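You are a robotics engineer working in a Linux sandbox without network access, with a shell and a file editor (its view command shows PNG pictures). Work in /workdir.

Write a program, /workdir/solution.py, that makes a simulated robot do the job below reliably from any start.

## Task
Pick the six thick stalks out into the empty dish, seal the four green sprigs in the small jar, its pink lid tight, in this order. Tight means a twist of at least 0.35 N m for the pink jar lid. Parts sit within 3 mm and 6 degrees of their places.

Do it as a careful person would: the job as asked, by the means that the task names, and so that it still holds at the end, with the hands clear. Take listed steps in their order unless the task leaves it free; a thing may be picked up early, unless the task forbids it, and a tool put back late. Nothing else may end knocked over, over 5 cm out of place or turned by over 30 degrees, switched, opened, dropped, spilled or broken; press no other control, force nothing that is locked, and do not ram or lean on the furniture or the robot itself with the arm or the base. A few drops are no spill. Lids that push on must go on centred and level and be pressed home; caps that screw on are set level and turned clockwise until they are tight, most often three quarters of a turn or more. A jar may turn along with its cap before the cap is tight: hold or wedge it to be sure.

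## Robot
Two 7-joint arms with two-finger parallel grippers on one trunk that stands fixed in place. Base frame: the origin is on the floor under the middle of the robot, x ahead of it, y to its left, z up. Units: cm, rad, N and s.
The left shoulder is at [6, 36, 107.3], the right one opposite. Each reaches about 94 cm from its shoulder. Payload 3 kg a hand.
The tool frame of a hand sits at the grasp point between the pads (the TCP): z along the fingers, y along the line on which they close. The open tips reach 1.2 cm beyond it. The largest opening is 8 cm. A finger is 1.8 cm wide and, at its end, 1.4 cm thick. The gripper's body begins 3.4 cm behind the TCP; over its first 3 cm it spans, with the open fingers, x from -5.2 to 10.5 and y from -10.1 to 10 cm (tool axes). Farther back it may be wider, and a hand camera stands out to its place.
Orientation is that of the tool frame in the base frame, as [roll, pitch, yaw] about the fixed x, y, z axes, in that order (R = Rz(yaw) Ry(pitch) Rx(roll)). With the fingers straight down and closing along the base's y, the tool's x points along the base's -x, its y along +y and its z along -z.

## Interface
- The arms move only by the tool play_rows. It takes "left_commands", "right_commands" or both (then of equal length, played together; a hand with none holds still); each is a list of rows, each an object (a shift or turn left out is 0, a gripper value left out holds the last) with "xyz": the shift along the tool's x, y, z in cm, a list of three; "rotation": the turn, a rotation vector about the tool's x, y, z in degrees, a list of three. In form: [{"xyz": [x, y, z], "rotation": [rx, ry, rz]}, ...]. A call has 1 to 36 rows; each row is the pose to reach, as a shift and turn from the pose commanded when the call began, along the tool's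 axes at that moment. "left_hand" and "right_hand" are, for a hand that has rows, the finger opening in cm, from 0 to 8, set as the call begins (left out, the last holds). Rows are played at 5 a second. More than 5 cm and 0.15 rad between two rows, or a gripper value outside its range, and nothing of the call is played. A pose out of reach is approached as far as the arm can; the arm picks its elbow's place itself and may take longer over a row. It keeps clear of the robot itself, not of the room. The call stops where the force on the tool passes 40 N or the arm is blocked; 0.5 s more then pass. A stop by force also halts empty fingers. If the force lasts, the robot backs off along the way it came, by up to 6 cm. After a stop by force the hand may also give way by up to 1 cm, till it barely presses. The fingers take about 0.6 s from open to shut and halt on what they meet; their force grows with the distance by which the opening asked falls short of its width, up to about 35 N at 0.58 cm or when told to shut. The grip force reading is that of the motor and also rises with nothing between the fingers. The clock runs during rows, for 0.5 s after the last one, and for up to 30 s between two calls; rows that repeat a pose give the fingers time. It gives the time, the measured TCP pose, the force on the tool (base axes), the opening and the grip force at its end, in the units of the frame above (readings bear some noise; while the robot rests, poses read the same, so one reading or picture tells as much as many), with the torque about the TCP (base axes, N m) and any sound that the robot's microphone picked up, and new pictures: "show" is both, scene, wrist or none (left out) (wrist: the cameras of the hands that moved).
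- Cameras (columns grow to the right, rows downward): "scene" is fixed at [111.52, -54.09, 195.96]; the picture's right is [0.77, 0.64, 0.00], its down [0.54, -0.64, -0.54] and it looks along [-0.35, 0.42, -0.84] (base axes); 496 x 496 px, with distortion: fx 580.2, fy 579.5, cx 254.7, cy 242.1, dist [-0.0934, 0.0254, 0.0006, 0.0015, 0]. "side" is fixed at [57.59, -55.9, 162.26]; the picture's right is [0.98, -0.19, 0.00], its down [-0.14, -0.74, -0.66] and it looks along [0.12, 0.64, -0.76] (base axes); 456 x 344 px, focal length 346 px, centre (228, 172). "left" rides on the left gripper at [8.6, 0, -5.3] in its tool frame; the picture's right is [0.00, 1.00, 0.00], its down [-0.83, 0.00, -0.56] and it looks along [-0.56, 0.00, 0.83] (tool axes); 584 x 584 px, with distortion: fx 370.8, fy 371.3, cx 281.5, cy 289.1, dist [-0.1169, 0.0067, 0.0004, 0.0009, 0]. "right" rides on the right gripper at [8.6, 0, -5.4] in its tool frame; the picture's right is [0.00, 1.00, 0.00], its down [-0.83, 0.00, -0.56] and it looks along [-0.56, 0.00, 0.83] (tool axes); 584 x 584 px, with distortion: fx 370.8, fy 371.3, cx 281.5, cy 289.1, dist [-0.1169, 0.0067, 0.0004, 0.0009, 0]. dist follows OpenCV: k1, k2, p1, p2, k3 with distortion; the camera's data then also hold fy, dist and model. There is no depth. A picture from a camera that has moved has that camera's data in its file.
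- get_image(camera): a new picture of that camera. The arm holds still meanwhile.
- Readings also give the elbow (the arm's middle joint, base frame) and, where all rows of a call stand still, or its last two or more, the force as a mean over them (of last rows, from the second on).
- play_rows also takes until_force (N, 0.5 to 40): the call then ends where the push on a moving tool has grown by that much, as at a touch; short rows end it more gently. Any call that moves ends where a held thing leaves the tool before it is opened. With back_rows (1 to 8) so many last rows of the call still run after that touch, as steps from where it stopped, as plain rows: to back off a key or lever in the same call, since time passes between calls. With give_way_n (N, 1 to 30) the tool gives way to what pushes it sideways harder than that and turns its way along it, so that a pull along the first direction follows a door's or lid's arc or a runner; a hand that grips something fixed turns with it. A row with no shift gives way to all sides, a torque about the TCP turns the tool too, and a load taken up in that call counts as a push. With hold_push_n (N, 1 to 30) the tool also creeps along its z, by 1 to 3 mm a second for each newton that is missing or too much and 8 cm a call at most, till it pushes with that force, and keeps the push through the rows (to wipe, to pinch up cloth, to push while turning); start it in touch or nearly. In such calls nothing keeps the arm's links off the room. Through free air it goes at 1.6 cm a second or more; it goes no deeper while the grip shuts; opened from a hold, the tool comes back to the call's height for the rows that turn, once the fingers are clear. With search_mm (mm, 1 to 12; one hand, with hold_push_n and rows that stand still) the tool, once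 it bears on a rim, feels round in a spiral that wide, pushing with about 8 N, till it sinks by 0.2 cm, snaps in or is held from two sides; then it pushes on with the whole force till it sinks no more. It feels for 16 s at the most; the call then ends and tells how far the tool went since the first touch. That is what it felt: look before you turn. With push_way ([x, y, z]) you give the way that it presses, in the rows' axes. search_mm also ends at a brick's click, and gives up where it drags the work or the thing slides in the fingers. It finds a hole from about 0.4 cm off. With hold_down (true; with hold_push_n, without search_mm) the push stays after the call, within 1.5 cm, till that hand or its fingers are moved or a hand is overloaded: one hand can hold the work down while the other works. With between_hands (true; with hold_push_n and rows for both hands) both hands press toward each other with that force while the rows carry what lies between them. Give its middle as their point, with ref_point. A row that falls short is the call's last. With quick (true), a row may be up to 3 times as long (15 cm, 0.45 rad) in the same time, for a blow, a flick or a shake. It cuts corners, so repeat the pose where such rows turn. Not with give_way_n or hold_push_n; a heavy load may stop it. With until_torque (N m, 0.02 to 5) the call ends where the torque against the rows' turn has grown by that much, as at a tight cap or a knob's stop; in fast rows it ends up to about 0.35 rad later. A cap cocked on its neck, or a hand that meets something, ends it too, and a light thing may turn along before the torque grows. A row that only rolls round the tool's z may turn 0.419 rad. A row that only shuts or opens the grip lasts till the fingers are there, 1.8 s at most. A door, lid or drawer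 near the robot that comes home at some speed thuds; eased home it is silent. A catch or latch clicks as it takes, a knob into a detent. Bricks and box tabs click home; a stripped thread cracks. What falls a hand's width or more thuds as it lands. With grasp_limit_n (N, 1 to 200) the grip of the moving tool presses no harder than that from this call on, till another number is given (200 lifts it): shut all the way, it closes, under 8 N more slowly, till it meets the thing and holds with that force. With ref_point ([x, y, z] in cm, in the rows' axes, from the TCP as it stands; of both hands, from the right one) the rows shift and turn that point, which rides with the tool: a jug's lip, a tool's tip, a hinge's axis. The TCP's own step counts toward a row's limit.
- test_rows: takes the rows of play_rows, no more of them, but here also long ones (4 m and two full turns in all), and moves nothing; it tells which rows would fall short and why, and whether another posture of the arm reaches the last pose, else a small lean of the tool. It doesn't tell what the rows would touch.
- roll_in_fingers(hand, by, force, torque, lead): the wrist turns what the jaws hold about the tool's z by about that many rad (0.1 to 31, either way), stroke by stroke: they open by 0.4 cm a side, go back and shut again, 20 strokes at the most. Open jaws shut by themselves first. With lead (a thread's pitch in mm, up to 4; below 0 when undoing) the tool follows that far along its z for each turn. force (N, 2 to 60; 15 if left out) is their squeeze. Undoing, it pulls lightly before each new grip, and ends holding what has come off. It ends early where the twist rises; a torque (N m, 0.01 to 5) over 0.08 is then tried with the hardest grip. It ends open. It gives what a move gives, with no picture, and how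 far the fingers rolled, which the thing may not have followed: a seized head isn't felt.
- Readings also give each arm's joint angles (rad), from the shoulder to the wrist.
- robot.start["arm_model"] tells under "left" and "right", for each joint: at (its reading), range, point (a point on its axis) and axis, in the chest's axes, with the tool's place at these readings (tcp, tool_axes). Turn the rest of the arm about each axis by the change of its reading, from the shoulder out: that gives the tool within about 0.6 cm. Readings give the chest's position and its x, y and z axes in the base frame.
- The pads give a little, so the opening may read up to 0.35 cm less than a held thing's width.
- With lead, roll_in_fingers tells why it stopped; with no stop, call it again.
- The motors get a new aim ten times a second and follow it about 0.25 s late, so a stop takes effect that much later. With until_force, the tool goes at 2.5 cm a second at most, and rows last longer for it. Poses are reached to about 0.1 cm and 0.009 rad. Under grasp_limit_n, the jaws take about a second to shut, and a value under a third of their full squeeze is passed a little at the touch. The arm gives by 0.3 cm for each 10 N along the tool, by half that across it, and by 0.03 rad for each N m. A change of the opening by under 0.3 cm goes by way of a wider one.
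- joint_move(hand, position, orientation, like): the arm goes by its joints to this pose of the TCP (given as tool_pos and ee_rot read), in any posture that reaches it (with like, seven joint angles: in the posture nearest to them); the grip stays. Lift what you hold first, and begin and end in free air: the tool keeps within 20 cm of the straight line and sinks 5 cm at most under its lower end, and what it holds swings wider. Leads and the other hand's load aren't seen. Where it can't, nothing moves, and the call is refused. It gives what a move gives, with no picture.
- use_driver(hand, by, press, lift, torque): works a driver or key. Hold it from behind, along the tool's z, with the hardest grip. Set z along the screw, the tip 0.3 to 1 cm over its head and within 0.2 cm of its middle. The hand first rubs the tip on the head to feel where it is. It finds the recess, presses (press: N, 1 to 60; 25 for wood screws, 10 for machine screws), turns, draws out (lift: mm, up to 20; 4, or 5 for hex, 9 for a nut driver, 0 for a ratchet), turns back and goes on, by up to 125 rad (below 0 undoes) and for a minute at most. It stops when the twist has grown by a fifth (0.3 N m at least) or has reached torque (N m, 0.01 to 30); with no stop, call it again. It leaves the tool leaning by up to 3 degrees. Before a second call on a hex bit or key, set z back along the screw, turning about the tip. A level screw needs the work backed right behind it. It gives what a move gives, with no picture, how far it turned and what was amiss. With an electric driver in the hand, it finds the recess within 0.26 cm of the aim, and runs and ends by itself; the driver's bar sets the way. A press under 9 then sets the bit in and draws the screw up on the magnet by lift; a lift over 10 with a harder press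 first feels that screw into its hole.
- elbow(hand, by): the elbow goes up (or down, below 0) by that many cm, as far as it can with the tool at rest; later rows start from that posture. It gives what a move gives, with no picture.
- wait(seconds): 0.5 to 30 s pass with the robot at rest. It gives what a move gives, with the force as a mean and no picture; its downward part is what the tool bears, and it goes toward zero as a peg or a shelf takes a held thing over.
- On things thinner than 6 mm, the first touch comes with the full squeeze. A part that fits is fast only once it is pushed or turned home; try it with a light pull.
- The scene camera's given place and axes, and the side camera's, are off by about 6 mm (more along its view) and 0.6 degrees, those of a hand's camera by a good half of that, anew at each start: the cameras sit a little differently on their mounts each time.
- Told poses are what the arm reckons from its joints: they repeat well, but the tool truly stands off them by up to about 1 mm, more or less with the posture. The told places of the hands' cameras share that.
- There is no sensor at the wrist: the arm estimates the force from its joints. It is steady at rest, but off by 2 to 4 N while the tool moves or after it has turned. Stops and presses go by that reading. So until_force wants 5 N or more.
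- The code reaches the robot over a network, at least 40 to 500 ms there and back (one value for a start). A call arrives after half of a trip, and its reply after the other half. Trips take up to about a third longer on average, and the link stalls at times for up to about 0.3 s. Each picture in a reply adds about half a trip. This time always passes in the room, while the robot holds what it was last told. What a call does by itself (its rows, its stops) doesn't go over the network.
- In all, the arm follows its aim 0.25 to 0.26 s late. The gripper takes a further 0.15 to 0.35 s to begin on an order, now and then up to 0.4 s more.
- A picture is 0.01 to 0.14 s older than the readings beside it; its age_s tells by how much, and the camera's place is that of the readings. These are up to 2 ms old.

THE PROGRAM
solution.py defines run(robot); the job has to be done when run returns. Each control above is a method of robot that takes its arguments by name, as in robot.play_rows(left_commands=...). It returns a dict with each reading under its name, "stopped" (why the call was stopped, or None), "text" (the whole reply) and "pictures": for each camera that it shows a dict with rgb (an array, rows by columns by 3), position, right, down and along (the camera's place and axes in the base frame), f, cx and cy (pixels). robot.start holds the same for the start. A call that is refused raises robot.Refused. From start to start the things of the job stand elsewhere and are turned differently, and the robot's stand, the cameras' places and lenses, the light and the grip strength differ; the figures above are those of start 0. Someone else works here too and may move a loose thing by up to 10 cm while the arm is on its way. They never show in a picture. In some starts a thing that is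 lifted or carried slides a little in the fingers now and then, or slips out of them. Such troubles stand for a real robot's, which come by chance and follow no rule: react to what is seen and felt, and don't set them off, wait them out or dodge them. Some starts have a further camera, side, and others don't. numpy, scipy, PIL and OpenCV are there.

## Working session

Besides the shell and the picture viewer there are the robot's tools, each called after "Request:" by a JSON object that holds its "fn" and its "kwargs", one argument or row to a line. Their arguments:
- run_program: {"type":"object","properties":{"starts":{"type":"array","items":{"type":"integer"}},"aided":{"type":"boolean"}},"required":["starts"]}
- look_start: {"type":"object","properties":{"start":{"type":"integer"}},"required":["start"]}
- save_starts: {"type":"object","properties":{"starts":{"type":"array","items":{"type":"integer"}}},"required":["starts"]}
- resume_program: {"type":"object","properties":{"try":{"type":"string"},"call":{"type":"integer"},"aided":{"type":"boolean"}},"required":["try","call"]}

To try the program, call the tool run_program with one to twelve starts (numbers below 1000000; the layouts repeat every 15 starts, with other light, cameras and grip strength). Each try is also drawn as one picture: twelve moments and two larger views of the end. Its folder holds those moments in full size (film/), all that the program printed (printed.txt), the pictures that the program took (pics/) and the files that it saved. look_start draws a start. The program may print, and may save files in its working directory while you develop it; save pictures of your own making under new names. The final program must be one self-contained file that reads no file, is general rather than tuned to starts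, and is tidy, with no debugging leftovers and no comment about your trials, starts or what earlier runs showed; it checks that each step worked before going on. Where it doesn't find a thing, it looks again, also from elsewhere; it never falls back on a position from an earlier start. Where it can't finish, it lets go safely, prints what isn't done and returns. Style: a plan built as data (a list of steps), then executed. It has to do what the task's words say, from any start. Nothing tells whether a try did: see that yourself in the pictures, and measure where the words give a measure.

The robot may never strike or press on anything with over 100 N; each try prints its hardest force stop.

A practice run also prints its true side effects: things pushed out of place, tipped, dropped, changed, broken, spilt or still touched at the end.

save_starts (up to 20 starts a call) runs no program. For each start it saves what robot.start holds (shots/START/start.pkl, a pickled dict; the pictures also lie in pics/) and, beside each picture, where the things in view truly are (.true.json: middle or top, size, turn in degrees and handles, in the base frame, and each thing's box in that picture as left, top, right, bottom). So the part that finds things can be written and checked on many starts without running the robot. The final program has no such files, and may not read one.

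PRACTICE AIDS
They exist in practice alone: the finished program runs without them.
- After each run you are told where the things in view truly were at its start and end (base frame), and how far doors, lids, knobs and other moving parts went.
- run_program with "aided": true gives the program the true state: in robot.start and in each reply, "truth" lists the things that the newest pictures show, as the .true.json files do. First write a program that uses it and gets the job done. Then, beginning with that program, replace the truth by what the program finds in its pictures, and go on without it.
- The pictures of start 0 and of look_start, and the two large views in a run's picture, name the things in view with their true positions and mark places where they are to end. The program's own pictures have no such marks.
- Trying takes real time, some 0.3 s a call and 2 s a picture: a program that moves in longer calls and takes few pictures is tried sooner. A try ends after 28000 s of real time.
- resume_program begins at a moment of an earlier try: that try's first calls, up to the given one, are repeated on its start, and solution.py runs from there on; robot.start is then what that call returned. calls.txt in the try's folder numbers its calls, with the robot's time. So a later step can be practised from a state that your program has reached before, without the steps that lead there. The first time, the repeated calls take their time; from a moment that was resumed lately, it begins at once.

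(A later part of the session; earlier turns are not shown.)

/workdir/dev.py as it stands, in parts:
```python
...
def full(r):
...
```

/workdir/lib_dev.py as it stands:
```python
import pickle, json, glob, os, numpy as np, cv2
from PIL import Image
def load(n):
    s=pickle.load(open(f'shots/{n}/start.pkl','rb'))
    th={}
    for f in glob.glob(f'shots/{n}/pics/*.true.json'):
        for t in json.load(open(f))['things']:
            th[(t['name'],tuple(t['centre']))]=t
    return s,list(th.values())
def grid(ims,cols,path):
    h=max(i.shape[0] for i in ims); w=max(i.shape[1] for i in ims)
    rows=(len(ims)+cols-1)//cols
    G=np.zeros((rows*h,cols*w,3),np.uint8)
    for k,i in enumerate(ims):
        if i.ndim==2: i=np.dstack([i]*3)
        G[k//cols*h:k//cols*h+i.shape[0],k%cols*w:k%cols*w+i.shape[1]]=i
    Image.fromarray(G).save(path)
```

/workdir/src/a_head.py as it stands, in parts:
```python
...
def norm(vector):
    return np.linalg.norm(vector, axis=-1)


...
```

View /workdir/v/a.png

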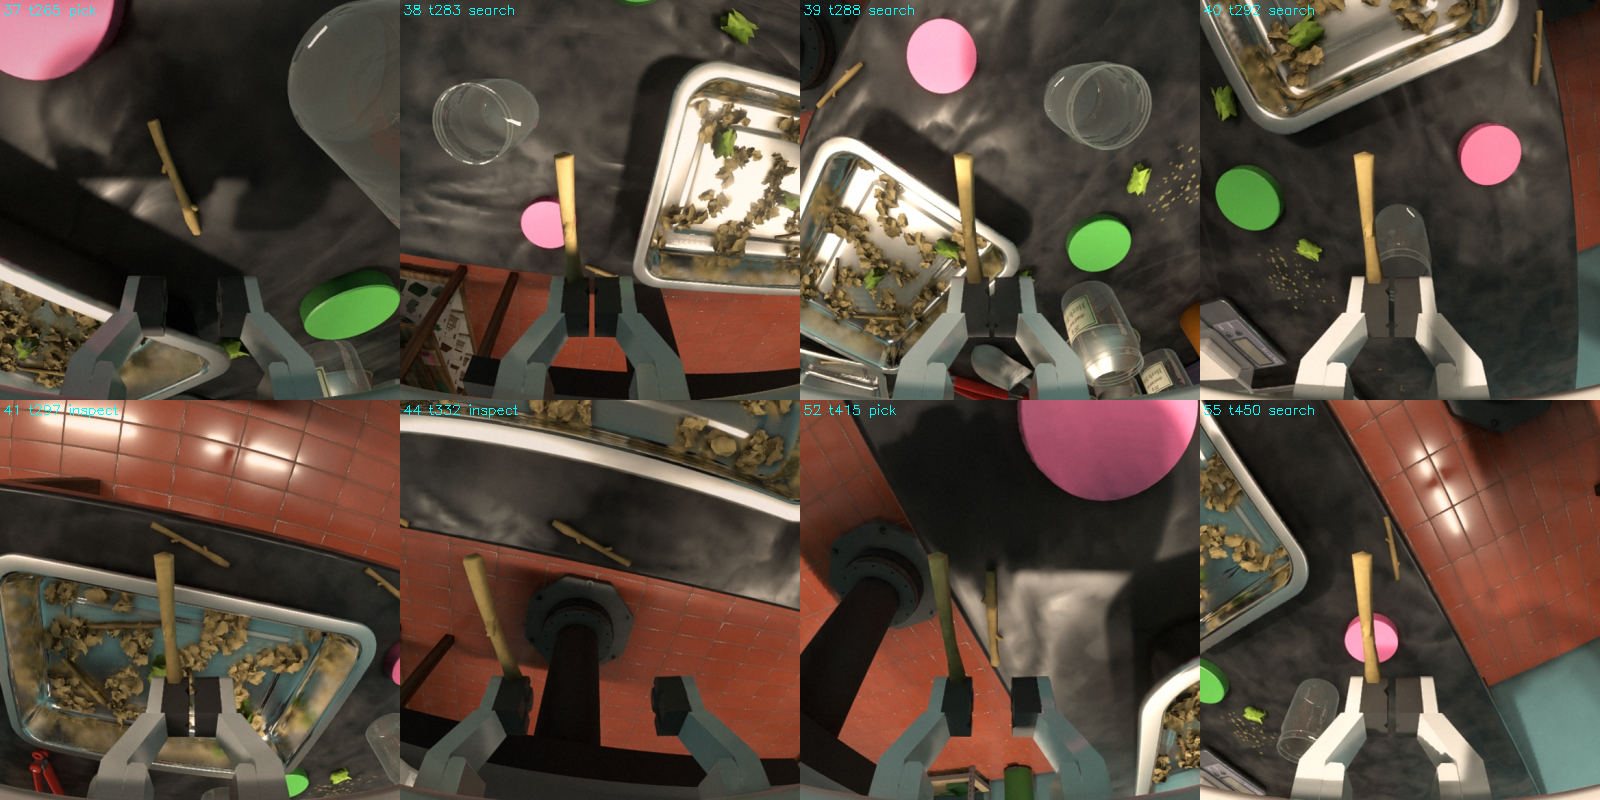

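```bash
cd /workdir; python - <<'E'
from dev import *
for r in ('036_start147','027_start107'):
    L=full(r); last=None; n=0
    for l in L['pics']:
        if l['cam']!='left' or not l['truth']: continue
        p,a=l['pose']; s=[(np.array(t['centre'])-p)@a for t in l['truth'] if 'thick' in t['name'] and norm(np.array(t['centre'])-p)<7 and t['centre'][2]>80.5]
        if bool(s)!=last and l['clock']>100: print(r,int(l['clock']),round(l['width'],2),s,l['tags'][:3]); n+=1
        last=bool(s)
E
awk '$1>1590' runs/036_start147/log.txt | cut -c1-110 | head -24; cat t16.py | cut -c1-250
```

```text
036_start147 283 0.22 [array([ 2.81, -0.7 ,  0.85])] ['look', 'look_round', 'search']
027_start107 139 0.51 [array([-2.09,  0.01,  1.65])] ['look', 'locate_pan', 'into_dish']
027_start107 153 1.4 [] ['look', 'locate_pan', 'count_in_dish']
027_start107 187 0.57 [array([-0.91,  0.13,  1.05])] ['look', 'locate_pan', 'into_dish']
027_start107 203 1.49 [] ['look', 'locate_pan', 'count_in_dish']
027_start107 295 0.54 [array([2.12, 0.05, 1.86])] ['look', 'locate_pan', 'into_dish']
027_start107 309 1.43 [] ['look', 'locate_pan', 'count_in_dish']
027_start107 357 0.57 [array([0.01, 0.02, 1.01])] ['look', 'locate_pan', 'into_dish']
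027_start107 364 0.0 [] ['look', 'look_round', 'search']
027_start107 436 0.54 [array([-1.5 , -0.02,  1.06])] ['carries_leaves', 'bring', 'gather']
027_start107 460 1.43 [] ['look', 'locate_pan', 'count_in_dish']
027_start107 621 0.0 [array([-2.37, -0.46,  0.74])] ['look', 'look_round', 'search']
1591 search [75.32 -3.25] 0 st0.88@75.3,-3.3(-0.1,0.08,0) st0.68@67.1,0.3(-0.1,0.14,-2) st0.61@65.6,-4.1(0.1,-
1591 PIECE 2 st0.88@75.3,-3.3(-0.1,0.08,0)
1606    tray [72.02  5.81] -0.46 0.79
1606 slide tray [-4.53  0.03] 0.04
1613 SETBACK something is in the way
1635 search [75.27 -3.31] 0 st0.87@75.3,-3.2(0.0,0.13,0) st0.69@67.1,0.4(-0.0,0.10,1) st0.60@65.6,-4.1(0.0,-0.
1635 PIECE 2 st0.12@67.8,-1.1(-1.6,-0.25,-20)
1649    tray [72.03  5.84] -0.39 0.80
1649 slide tray [-4.52  0.04] 0.04
1651 TEXT left heard: thud go slide
1681 SETBACK no stalk lies there
1694 search [63.31 -1.  ] 1 st0.86@70.8,-3.3(-0.1,0.08,0) st0.70@64.8,-1.7(-0.2,-0.05,0) st0.64@62.4,0.6(0.2,0
1694 PIECE 2 st0.86@70.8,-3.3(-0.1,0.08,0)
1704   sight st0.83@70.8,-3.3(-0.1,0.07,-3)
1704   plan r sh-0.8/0.0 sk0 lean[0. 0.] w1.6 c1.2
1719   sight st0.83@70.8,-3.3(-0.1,0.07,0)
1726   touch 0.20
1730   width 0.58 litter 0.05
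1737   leaves 0.00
1742    dish [ 70.2  -24.21] -63.05 0.78
1742   lay [ 65.92 -25.49  78.02] [0. 0.] 0.19
1759    dish [ 70.15 -24.07] -63.08 0.81
1759   in dish [0.99 0.96 0.95]
1759 PIECE 3 st0.70@64.8,-1.7(-0.2,-0.04,-2)
import glob,re,sys,collections,numpy as np
rows=[]
for f in sorted(sum([glob.glob('runs/%s*/log.txt'%p) for p in sys.argv[1:]],[])):
    plan=kind=None; lines=open(f).read().split('\n')
    for i,l in enumerate(lines):
        m=re.search(r'PIECE \d (s.)',l)
        if m: kind=m[1]
        m=re.search(r'plan (.) sh(\S+)/(\S+) sk(\S+) lean\[\s*(\S+)\s+(\S+?)\s*\] w(\S+) c(\S+)',l)
        if m: plan=m.groups()
        m=re.search(r'touch (\S+)',l)
        if m and plan:
            nxt=' '.join(lines[i+1:i+5]); w=re.search(r'width (\S+)',nxt); bad='did not close' in nxt or 'passed its limit' in nxt
            rest=' '.join(lines[i+1:i+14]).split('PIECE')[0]; slip='slipped' in rest or 'left the' in rest
            rows.append((kind,abs(int(plan[3])),abs(float(plan[4])),abs(float(plan[5])),bad,slip,f[5:-8],l[:4],plan,m[1],w and w[1]))
for k in('st','sp'):
    for key,n in((1,'skew'),(2,'pitch'),(3,'roll')):
        c=collections.defaultdict(lambda:[0,0,0])
        for r in rows:
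            if r[0]==k: c[r[key]][0]+=1; c[r[key]][1]+=r[4]; c[r[key]][2]+=r[5]
        print(k,n,' '.join('%d:%d/%d/%d'%(a,*b) for a,b in sorted(c.items())))
for r in rows:
    if r[4]: print(r[0],*r[6:8],*r[8],'touch',r[9],'w',r[10])
```

```bash
cd /workdir && cat build.sh && wc -l src/*.py && cat src/a_head.py src/b_view.py src/c_arm.py
```

```text
#!/bin/sh
# ./build.sh        -> debug build;  ./build.sh final -> clean build
cd /workdir
if [ "$1" = final ]; then cat src/*.py | grep -v '#DBG$' > solution.py; else cat src/*.py dbg.py > solution.py; fi
python -m py_compile solution.py && wc -l solution.py
   86 src/a_head.py
  211 src/b_view.py
  196 src/c_arm.py
  146 src/d_find.py
  194 src/e_small.py
  221 src/f_grasp.py
  255 src/g_look.py
  592 src/h_job.py
 1901 total
"""Pick six stalks into the empty dish, then seal four sprigs in the small jar.

Lengths are in cm, angles in rad and places in the base frame unless said otherwise.
"""
import itertools
from contextlib import suppress
from dataclasses import dataclass, field, replace

import cv2
import numpy as np
from scipy import ndimage
from scipy.optimize import least_squares, minimize
from scipy.spatial.transform import Rotation

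DEG = np.pi / 180
UP = np.array([0.0, 0.0, 1.0])
FINGERS_DOWN = np.diag([-1.0, 1.0, -1.0])

TRAY_SIZE, DISH_SIZE = (22.6, 32.0, 4.5), (17.0, 22.6, 3.0)
PAN_CORNER, PAN_FLANGE, PAN_WALL, PAN_FLOOR = 3.5, 1.45, 2.6, 0.3
JAR_RADIUS, JAR_HEIGHT, JAR_MOUTH = 2.9, 8.8, 2.58
BIG_JAR_RADIUS, BIG_JAR_HEIGHT, BIG_JAR_MOUTH = 3.8, 10.5, 3.4
LID_RADIUS, LID_HEIGHT, LID_GRIP, LID_LEAD = 3.0, 1.6, 1.45, 0.4
LID_RESTING, LID_SEATED = 7.9, 7.51
STALK_LENGTH, STALK_WIDTH = 7.0, 0.55
SPRIG_LENGTH, SPRIG_WIDTH = 3.1, 1.9
TRAVEL_HEIGHT = 14.0
LONGEST_SLIDE = {"tray": 6.6, "dish": 4.4}

# Edges of a finger as its camera sees them, in tool axes, with y counted from the pad.
FINGER_EDGES = [[(0.98, 0.25, 0.92), (0.98, 1.37, 0.92), (0.98, 1.37, -0.44), (0.97, 2.21, -1.6)],
                [(0.98, 0.86, 0.82), (0.98, 0.86, -0.47), (0.97, 1.36, -1.6)],
                [(0.98, 0.86, -0.47), (-0.98, 0.86, -0.47), (-0.97, 1.36, -1.6)]]
# Outlines of the gripper's body across the tool's z: (least x, greatest x, half of y, z).
BODY_SECTIONS = [(-2.0, 2.0, 10.1, -3.4), (-2.5, 2.5, 10.1, -4.6), (-5.2, 10.5, 2.1, -4.6), (-3.1, 3.1, 10.3, -6.5),
                 (-5.2, 10.5, 2.1, -8.2), (-3.1, 3.1, 10.3, -10.0), (-5.0, 5.0, 5.0, -11.0)]


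class Failed(Exception):
    """A step could not be done."""


# ---------------------------------------------------------------- geometry

def turn(vector):
    return Rotation.from_rotvec(vector).as_matrix()


def heading(angle):
    return np.stack([np.cos(angle), np.sin(angle)], -1)


def bearing(vector):
    return np.arctan2(vector[..., 1], vector[..., 0])


def wrap(angle, period=2 * np.pi):
    return (angle + period / 2) % period - period / 2


def norm(vector):
    return np.linalg.norm(vector, axis=-1)


def at_height(xy, z):
    xy = np.asarray(xy, float)[..., :2]
    return np.concatenate([xy, np.broadcast_to(z, xy.shape[:-1])[..., None]], -1)


def attitude(yaw, lean=(0.0, 0.0)):
    """Tool axes: fingers down, turned by yaw, then tipped so that they point toward lean."""
    return turn([lean[1], -lean[0], 0.0]) @ turn(UP * yaw) @ FINGERS_DOWN


def yaw_and_lean(axes):
    yaw = np.arctan2(-axes[..., 1, 0] - axes[..., 0, 1], axes[..., 1, 1] - axes[..., 0, 0])
    return yaw, axes[..., :2, 2] / np.sinc(np.arccos(np.clip(-axes[..., 2:, 2], -1, 1)) / np.pi)


def climb(score, start, step):
    """The nearest maximum of score, and its value."""
    start = np.asarray(start, float)
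    corners = start + np.vstack([np.zeros(len(start)), np.eye(len(start)) * step])
    best = minimize(lambda x: -score(x), start, method="Nelder-Mead",
                    options={"initial_simplex": corners, "xatol": 0.003, "fatol": 1.0})
    return best.x, -best.fun


# ---------------------------------------------------------------- pictures

def blur(image, sigma):
    return cv2.GaussianBlur(np.float32(image), (0, 0), sigma)


def pixel_values(image, pixels):
    return ndimage.map_coordinates(image, [pixels[..., 1], pixels[..., 0]], order=1, mode="nearest")


def ramp(value, low, high):
    return np.clip((value - low) / (high - low), 0, 1)


@dataclass(eq=False)
class Camera:
    """What all views of one hand camera share: the correction of its mount, and its colour cast."""
    mount: np.ndarray = field(default_factory=lambda: np.zeros(6))
    cast: np.ndarray = field(default_factory=lambda: np.zeros(2, np.float32))


class View:
    """A picture from a hand camera."""

    def __init__(self, picture, camera, tool_pose, opening):
        self.rgb = np.ascontiguousarray(picture["rgb"], np.uint8)
        self.camera, self.mount, self.tool_pose, self.opening = camera, camera.mount, tool_pose, opening
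        self.told_place = np.array(picture["position"], float)
        self.told_axes = np.array([picture[name] for name in ("right", "down", "along")], float).T
        self.lens = np.array([[picture["f"], 0, picture["cx"]],
                              [0, picture.get("fy", picture["f"]), picture["cy"]], [0, 0, 1]])
        self.distortion = np.array(picture.get("dist", np.zeros(5)), float)
        self.clear = self.past_gripper()
        self.light = np.log(blur(self.rgb.mean(2), 0.8) + 10)

    def pose(self):
        return self.told_place + self.told_axes @ self.mount[:3], self.told_axes @ turn(self.mount[3:])

    @property
    def eye(self):
        return self.pose()[0]

    def project(self, points):
        place, axes = self.pose()
        local = (np.asarray(points, np.float32) - np.float32(place)) @ np.float32(axes)
        depth = np.maximum(local[..., 2], 1e-3)
        x, y = np.clip(local[..., 0] / depth, -2, 2), np.clip(local[..., 1] / depth, -2, 2)
        k1, k2, p1, p2, k3 = self.distortion.tolist()
        r2 = np.minimum(x * x + y * y, 2.5)
        gain = 1 + r2 * (k1 + r2 * (k2 + r2 * k3))
        x, y = x * gain + 2 * p1 * x * y + p2 * (r2 + 2 * x * x), y * gain + 2 * p2 * x * y + p1 * (r2 + 2 * y * y)
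        return np.stack([x, y], -1) * np.float32(self.lens.diagonal()[:2]) + np.float32(self.lens[:2, 2])

    def own_rays(self, pixels):
        flat = cv2.undistortPointsIter(np.float64(pixels).reshape(-1, 1, 2), self.lens, self.distortion,
                                       None, None, (cv2.TERM_CRITERIA_COUNT, 20, 0))
        rays = at_height(flat.reshape(-1, 2), 1.0)
        return rays / norm(rays)[:, None]

    def on_level(self, pixels, z):
        place, axes = self.pose()
        rays = self.own_rays(pixels) @ axes.T
        return place + rays * ((z - place[2]) / np.minimum(rays[:, 2:], -1e-3))

    def past_gripper(self):
        """The mask of the pixels that the gripper does not cover."""
        place, axes = self.tool_pose
        mask = np.ones(self.rgb.shape[:2], np.uint8)
        profile = [(0, 1.2), (1.4, 1.2), (0, -0.7), (2.7, -2.4), (2.7, -3.4), (0, -3.4)]
        for side in (-1, 1):
            corners = np.array([(x, side * (self.opening / 2 + y), z) for x in (-1.05, 1.05) for y, z in profile])
            cv2.fillConvexPoly(mask, cv2.convexHull(np.int32(self.project(place + corners @ axes.T))), 0)
        edge = self.project(place + np.array([(2.4, y, -3.4) for y in (-4, 0, 4)]) @ axes.T)
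        mask[int(edge[:, 1].min()):] = 0
        return cv2.erode(mask, np.ones((15, 15), np.uint8))

    def chroma(self):
        """Red and blue over green, as logarithms, less the camera's cast."""
        level = np.log(blur(self.rgb, 0.9) + 8)
        return level[..., [0, 2]] - level[..., [1]] - self.camera.cast

    def tint(self, name):
        """How well each pixel has the named colour, from 0 to 1."""
        red, blue = np.moveaxis(self.chroma(), -1, 0)
        hue = np.arctan2(red, -blue) / DEG
        if name == "tan":
            return ramp(-blue, 0.08, 0.2) * ramp(hue, 0, 8) * ramp(hue, 52, 40)
        if name == "green":
            return ramp(-blue, 0.25, 0.45) * ramp(hue, -31, -25) * ramp(hue, 2, -4)
        if name == "pink":
            return self.with_glare(ramp(np.minimum(red, 1.5 * blue) * (1 + 4 * ramp(self.light, 5.0, 5.45)), 0.12, 0.26))
        return ramp(np.hypot(red, blue), 0.24, 0.14)

    def with_glare(self, tint):
        """The tint, spread over the overexposed patches that it fringes."""
        patches = ndimage.label(self.light > 5.42)[0]
        edge = (patches > 0) & ~ndimage.binary_erosion(patches)
        fringed = np.bincount(patches.ravel(), (edge * (cv2.dilate(tint, np.ones((7, 7))) - 0.6)).ravel()) > 0
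        return np.maximum(tint, fringed[patches])

    def sample(self, points, image=None):
        """The image's values at a 2-D array of points, and whether each point is in sight."""
        pixels = self.project(points)
        values = cv2.remap(self.rgb if image is None else image, pixels, None, cv2.INTER_LINEAR,
                           borderMode=cv2.BORDER_REPLICATE)
        return values, cv2.remap(self.clear, pixels, None, cv2.INTER_NEAREST) > 0

    def in_hand(self, colour, grid, z):
        """The tint on a grid that lies across the tool at this z, in tool axes."""
        place, axes = self.tool_pose
        return self.sample(place + at_height(grid.xy, z) @ axes.T, self.tint(colour))[0]


class Grid:
    """A level patch of square cells; rows run along its first axis, columns along its second."""

    def __init__(self, centre, half, cell, yaw=0.0):
        self.centre, self.cell = np.array(centre[:2], float), cell
        self.axes = np.array([heading(yaw), heading(yaw + np.pi / 2)])
        self.middle = np.round(np.broadcast_to(half, 2) / cell).astype(int)
        self.shape = tuple(2 * self.middle + 1)
        self.xy = self.centre + (np.moveaxis(np.indices(self.shape), 0, -1) - self.middle) * cell @ self.axes

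    def index(self, xy):
        return (np.asarray(xy)[..., :2] - self.centre) @ self.axes.T / self.cell + self.middle

    def cells(self, xy):
        index = np.clip(np.round(self.index(xy)).astype(int), 0, np.array(self.shape) - 1)
        return index[..., 0], index[..., 1]


def fuse(layers, prior=0.0):
    """The weighted mean of (values, weight) layers, and their total weight."""
    total = weights = 0
    for values, weight in layers:
        total, weights = total + values * weight, weights + np.float32(weight)
    return total / (weights + prior + 1e-6), weights


def crossing(view_a, rays_a, view_b, rays_b):
    """Where pairs of rays come closest, and by what angle they miss each other."""
    (eye_a, axes_a), (eye_b, axes_b) = view_a.pose(), view_b.pose()
    a, b, base = rays_a @ axes_a.T, rays_b @ axes_b.T, eye_b - eye_a
    normal = np.cross(a, b)
    size = np.maximum(norm(normal), 1e-6)
    far_a, far_b = ((np.cross(base, ray) * normal).sum(1) / size ** 2 for ray in (b, a))
    return eye_a + a * far_a[:, None], normal @ base / size / np.hypot(far_a, far_b)


def sight_fingers(views):
    """Shift one camera's mount till the fingers' edges, the same in all its views, fall into place."""
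    view = views[0]
    place, axes = view.tool_pose
    outline = np.concatenate([np.linspace(a, b, 10) for line in FINGER_EDGES for a, b in zip(line, line[1:])])
    outline[:, 1] += view.opening / 2
    outline = place + np.concatenate([outline, outline * (1, -1, 1)]) @ axes.T
    edges = np.minimum(np.median([np.hypot(*np.gradient(v.light)) for v in views], 0), 0.15)
    view.mount[:] = 0

    def fit(shift, image):
        pixels = view.project(outline - (shift @ view.told_axes.T)[..., None, :])
        return pixel_values(image, pixels).mean(-1)

    shifts = np.array(list(itertools.product(np.arange(-1.2, 1.3, 0.12), repeat=3)))
    shift = shifts[fit(shifts, blur(edges, 2)).argmax()]
    edges = blur(edges, 0.8)
    view.mount[:3] = climb(lambda s: fit(s, edges), shift, 0.06)[0]
    return view, outline, view.project(outline)


def calibrate(views):
    """Correct the cameras' mounts by the fingers and by points matched between views. Returns those points."""
    mounts = list({id(view.mount): view.mount for view in views}.values())
    fingers = [sight_fingers([view for view in views if view.mount is mount]) for mount in mounts]
    for view in views:
        view.clear = view.past_gripper()
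    sift, matcher = cv2.SIFT_create(1500, contrastThreshold=0.02), cv2.BFMatcher()
    found = [(view, *sift.detectAndCompute(cv2.cvtColor(view.rgb, cv2.COLOR_RGB2GRAY), view.clear))
             for view in views]
    found = [(view, view.own_rays([k.pt for k in keys]), marks) for view, keys, marks in found if len(keys) > 9]
    pairs = []
    for (view_a, rays_a, marks_a), (view_b, rays_b, marks_b) in itertools.combinations(found, 2):
        if not 3 < norm(view_a.eye - view_b.eye) < 45:
            continue
        best = [m for m, second in matcher.knnMatch(marks_a, marks_b, 2) if m.distance < 0.75 * second.distance]
        a, b = rays_a[[m.queryIdx for m in best]], rays_b[[m.trainIdx for m in best]]
        points, miss = crossing(view_a, a, view_b, b)
        good = (abs(miss) < 0.04) & (points[:, 2] > -10) & (points[:, 2] < min(view_a.eye[2], view_b.eye[2]) - 10)
        if good.sum() > 5:
            pairs.append((view_a, a[good], view_b, b[good]))
    if not pairs:
        return np.zeros((0, 3))
    spread = np.tile([0.25] * 3 + [0.005] * 3, len(mounts))

    def misses(change):
        for mount, values in zip(mounts, (change * spread).reshape(-1, 6)):
            mount[:] = values
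        return np.concatenate([crossing(*pair)[1] for pair in pairs] + [
            (view.project(outline) - pixels).ravel() / view.lens[0, 0] for view, outline, pixels in fingers])

    change = np.concatenate(mounts) / spread
    for scale in (0.02, 0.008, 0.003, 0.002, 0.002):
        miss = misses(change)
        weight = 1 / (1 + (miss / scale) ** 2) / 0.004
        slopes = np.array([(misses(change + 0.01 * step) - miss) / 0.01 * weight for step in np.eye(len(change))])
        change -= np.linalg.solve(slopes @ slopes.T + np.eye(len(change)), slopes @ (miss * weight) + change)
    good = abs(misses(change)) < 0.003
    points = np.concatenate([crossing(*pair)[0] for pair in pairs])
    return points[good[:len(points)]]


# ---------------------------------------------------------------- arms

class Arm:
    """One arm with its gripper and camera. It keeps track of the pose last commanded."""

    YAW_SPAN, MOST_SLACK = 142 * DEG, 44

    def __init__(self, robot, side):
        self.robot, self.side, self.camera = robot, side, Camera()
        self.reply, self.holding, self.pressing, self.taken_at = robot.start, False, False, None
        self.empty_width = 0.0
        model = robot.start["arm_model"][side]
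        joints, fingers = np.array(model["point"]), np.array(model["tool_axes"])[2]
        self.shoulder = robot.start["chest position"] + joints[0] @ np.array(robot.start["chest axes"])
        self.outward = np.sign(self.shoulder[1])
        self.length = norm(joints[3] - joints[1]) + norm(joints[4] - joints[3])
        hand = model["tcp"] - joints[4]
        self.hand_length = hand @ fingers
        self.wrist_offset = norm(hand - self.hand_length * fingers)
        self.middle_yaw = np.mean(model["range"][6]) * -(fingers @ model["axis"][6])
        self.place, self.axes = self.measured()
        self.eye = (robot.start["pictures"][side]["position"] - self.place) @ self.axes

    def call(self, control, **arguments):
        self.pressing = "hold_push_n" in arguments
        try:
            self.reply = getattr(self.robot, control)(**arguments)
        except self.robot.Refused as why:
            raise Failed(str(why)) from why

    def read(self, name):
        return self.reply[f"{self.side}_{name}"]

    def measured(self):
        return np.array(self.read("tool_pos")), Rotation.from_euler("xyz", self.read("ee_rot")).as_matrix()

    @property
    def width(self):
        return self.read("grip_width")

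    @property
    def yaw(self):
        return yaw_and_lean(self.axes)[0]

    def azimuth(self, place):
        return bearing(np.asarray(place)[..., :2] - self.shoulder[:2])

    def slack(self, place, axes):
        """How much farther the arm could stretch in this pose."""
        fingers = axes[..., 2]
        back = place - self.hand_length * fingers - self.shoulder
        along = (back * fingers).sum(-1)
        across = norm(back - along[..., None] * fingers)
        return self.length - np.hypot(along, across - self.wrist_offset)

    def within_reach(self, place, axes, margin):
        """The pose, shifted if the arm would have less slack than margin or be folded up."""
        slack = self.slack(place, axes)
        shift = slack - np.clip(slack, margin, self.MOST_SLACK)
        return place + at_height(shift * heading(self.azimuth(place)), 0), axes

    def twist(self, place, yaw):
        """How far the last joint is from the middle of its range."""
        return wrap(yaw - self.azimuth(place) - self.middle_yaw)

    def yaw_for(self, place, twist):
        return self.azimuth(place) + self.middle_yaw + np.clip(twist, -self.YAW_SPAN, self.YAW_SPAN)

    def strain(self, place, axes):
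        """A cost for poses near the limits of the arm; infinite beyond them."""
        slack, twist = self.slack(place, axes), abs(self.twist(place, yaw_and_lean(axes)[0])) / self.YAW_SPAN
        crossed = ramp(-self.outward * self.azimuth(place), 42 * DEG, 55 * DEG)
        cost = 0.6 * ramp(slack, 2, 0.3) + 3 * ramp(slack - self.MOST_SLACK, 1, 8) + 0.3 * twist ** 4 + 3 * crossed
        return np.where((slack > 0.3) & (twist < 1), cost, np.inf)

    def follow(self, waypoints, step=4.0, opening=None, **options):
        """Move through (place, axes) waypoints. Returns whether a touch, if one was asked for, ended the move."""
        path, place, axes = [], self.place, self.axes
        step, swing = (min(step, 2.5), 0.11) if self.holding else (step, 0.14)
        for goal, goal_axes in waypoints:
            spin = Rotation.from_matrix(axes.T @ goal_axes).as_rotvec()
            count = int(np.ceil(max(norm(goal - place) / step, norm(spin) / swing, 1e-6)))
            path += [(place + (goal - place) * t, axes @ turn(spin * t)) for t in np.arange(1, count + 1) / count]
            place, axes = path[-1]
        for first in range(0, len(path), 36):
            part = path[first:first + 36]
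            rows = [{"xyz": (self.axes.T @ (p - self.place)).tolist(),
                     "rotation": Rotation.from_matrix(self.axes.T @ a).as_rotvec(degrees=True).tolist()}
                    for p, a in part]
            order = {f"{self.side}_commands": rows}
            if opening is not None and first == 0:
                order[f"{self.side}_hand"] = float(min(opening, 8))
            self.call("play_rows", **order, **options)
            self.settle(*part[-1])
            stopped = self.reply["stopped"]
            note_reply(self) #DBG
            if self.holding and (self.width < self.empty_width or "left the" in (stopped or "")):
                self.holding = False
                raise Failed("the load slipped out of the fingers")
            if stopped and "until_force" not in options:
                raise Failed(stopped)
            if stopped:
                return True
            if norm(self.place - part[-1][0]) > 0.9:
                raise Failed("the arm fell short")
        return False

    def settle(self, goal, goal_axes):
        """Work out the commanded pose after a call, which may have ended part of the way along."""
        place, axes = self.measured()
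        if self.reply["stopped"]:
            way = goal - self.place
            self.place = self.place + way * ((place - self.place) @ way) / max(way @ way, 1e-9)
        else:
            self.place, self.axes = goal, goal_axes
        if norm(place - self.place) > 0.45:
            self.place = place
        if Rotation.from_matrix(self.axes.T @ axes).magnitude() > 0.04:
            self.axes = axes

    def move(self, place, axes=None, **options):
        return self.follow([(place, self.axes if axes is None else axes)], **options)

    def travel(self, place, axes, height, **options):
        """Rise to height, cross over turning the wrist the way its range allows, and come down."""
        start, end = (at_height(p, max(p[2], height)) for p in (self.place, place))
        (yaw0, lean0), (yaw1, lean1) = yaw_and_lean(self.axes), yaw_and_lean(axes)
        yaw1 = yaw0 + self.twist(end, yaw1) - self.twist(start, yaw0) + self.azimuth(end) - self.azimuth(start)
        legs = int(np.ceil(abs(yaw1 - yaw0) / 1.1 + 1e-6))
        route = [(start + (end - start) * t, attitude(yaw0 + (yaw1 - yaw0) * t, lean0 + (lean1 - lean0) * t))
                 for t in np.linspace(0, 1, legs + 1)]
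        self.follow([self.within_reach(*pose, 0.3) for pose in route] + [(place, axes)], **options)
        self.place, self.axes = self.measured()

    def untangle(self, height):
        """If the elbow or the forearm has wandered round, rise and go back to the plain posture."""
        joints, azimuth = self.read("joint angles"), self.azimuth(self.place)
        if max(abs(joints[0] - azimuth * -self.outward), abs(joints[2]), abs(joints[4]) - 0.4) < 1.6:
            return
        place = at_height(self.shoulder[:2] + 66 * heading(azimuth), height)
        axes = attitude(self.yaw_for(place, np.clip(self.twist(self.place, self.yaw), -1.5, 1.5)))
        self.move(at_height(self.place, max(self.place[2], height - 5)))
        with suppress(Failed):
            self.call("joint_move", hand=self.side, position=place.tolist(),
                      orientation=Rotation.from_matrix(axes).as_euler("xyz").tolist(),
                      like=[float(azimuth * -self.outward), 0.5, 0, 1.6, 0, 1, float(np.clip(joints[6], -1.5, 1.5))])
        self.place, self.axes = self.measured()
        say("UNTANGLE", joints, self.read("joint angles"), self.reply["stopped"], self.holding) #DBG

    def lower(self, place):
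        """Come down to a place in free air, giving up at the first touch."""
        if self.move(place, step=0.45, until_force=9):
            raise Failed("something is in the way")

    def feel_down(self, place, span):
        """Feel for a surface within span of the place's height. Returns how far above it that is, or None."""
        self.lower(place + UP * span)
        if not self.move(place - UP, step=0.1, until_force=6):
            return None
        return self.measured()[0][2] - place[2]

    def grip(self, force, opening=3.0):
        """Close the fingers toward this opening. Returns the width at which they halt."""
        self.empty_width = opening + 0.09
        try:
            self.follow([(self.place, self.axes)] * 8, opening=opening, grasp_limit_n=force)
        finally:
            self.holding, self.taken_at = self.width > self.empty_width, (self.place, self.axes)
        return self.width

    def release(self, opening):
        """Open the fingers, and take back the depth that a press has left in the commanded pose."""
        pressed, self.holding = self.pressing, False
        self.follow([(self.place, self.axes)] * 4, opening=opening)
        if pressed:
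            with suppress(Failed):
                self.move(self.place + 1.1 * UP)
            self.place, self.axes = self.measured()

    def picture(self):
        reply = self.robot.get_image(camera=self.side)
        note_picture(self, reply) #DBG
        return View(reply["pictures"][self.side], self.camera, self.measured(), self.width)

    def viewpoint(self, target, distance, yaw, oblique):
        """The pose in which the camera sees the target past the fingers, looking toward yaw and off the vertical."""
        aim = 23 * DEG
        yaw = self.yaw_for(target, self.twist(target, yaw))
        for lean in np.arange(0, 40, 3) * (DEG if self.slack(target, FINGERS_DOWN) < 20 else -DEG / 2):
            axes = attitude(yaw, heading(yaw) * (oblique - aim) + heading(self.azimuth(target)) * lean)
            place = target - axes @ (self.eye + distance * np.array([-np.sin(aim), 0, np.cos(aim)]))
            if 1.5 < self.slack(place, axes) < self.MOST_SLACK - 4:
                break
        return self.within_reach(place, axes, 1.5)
```

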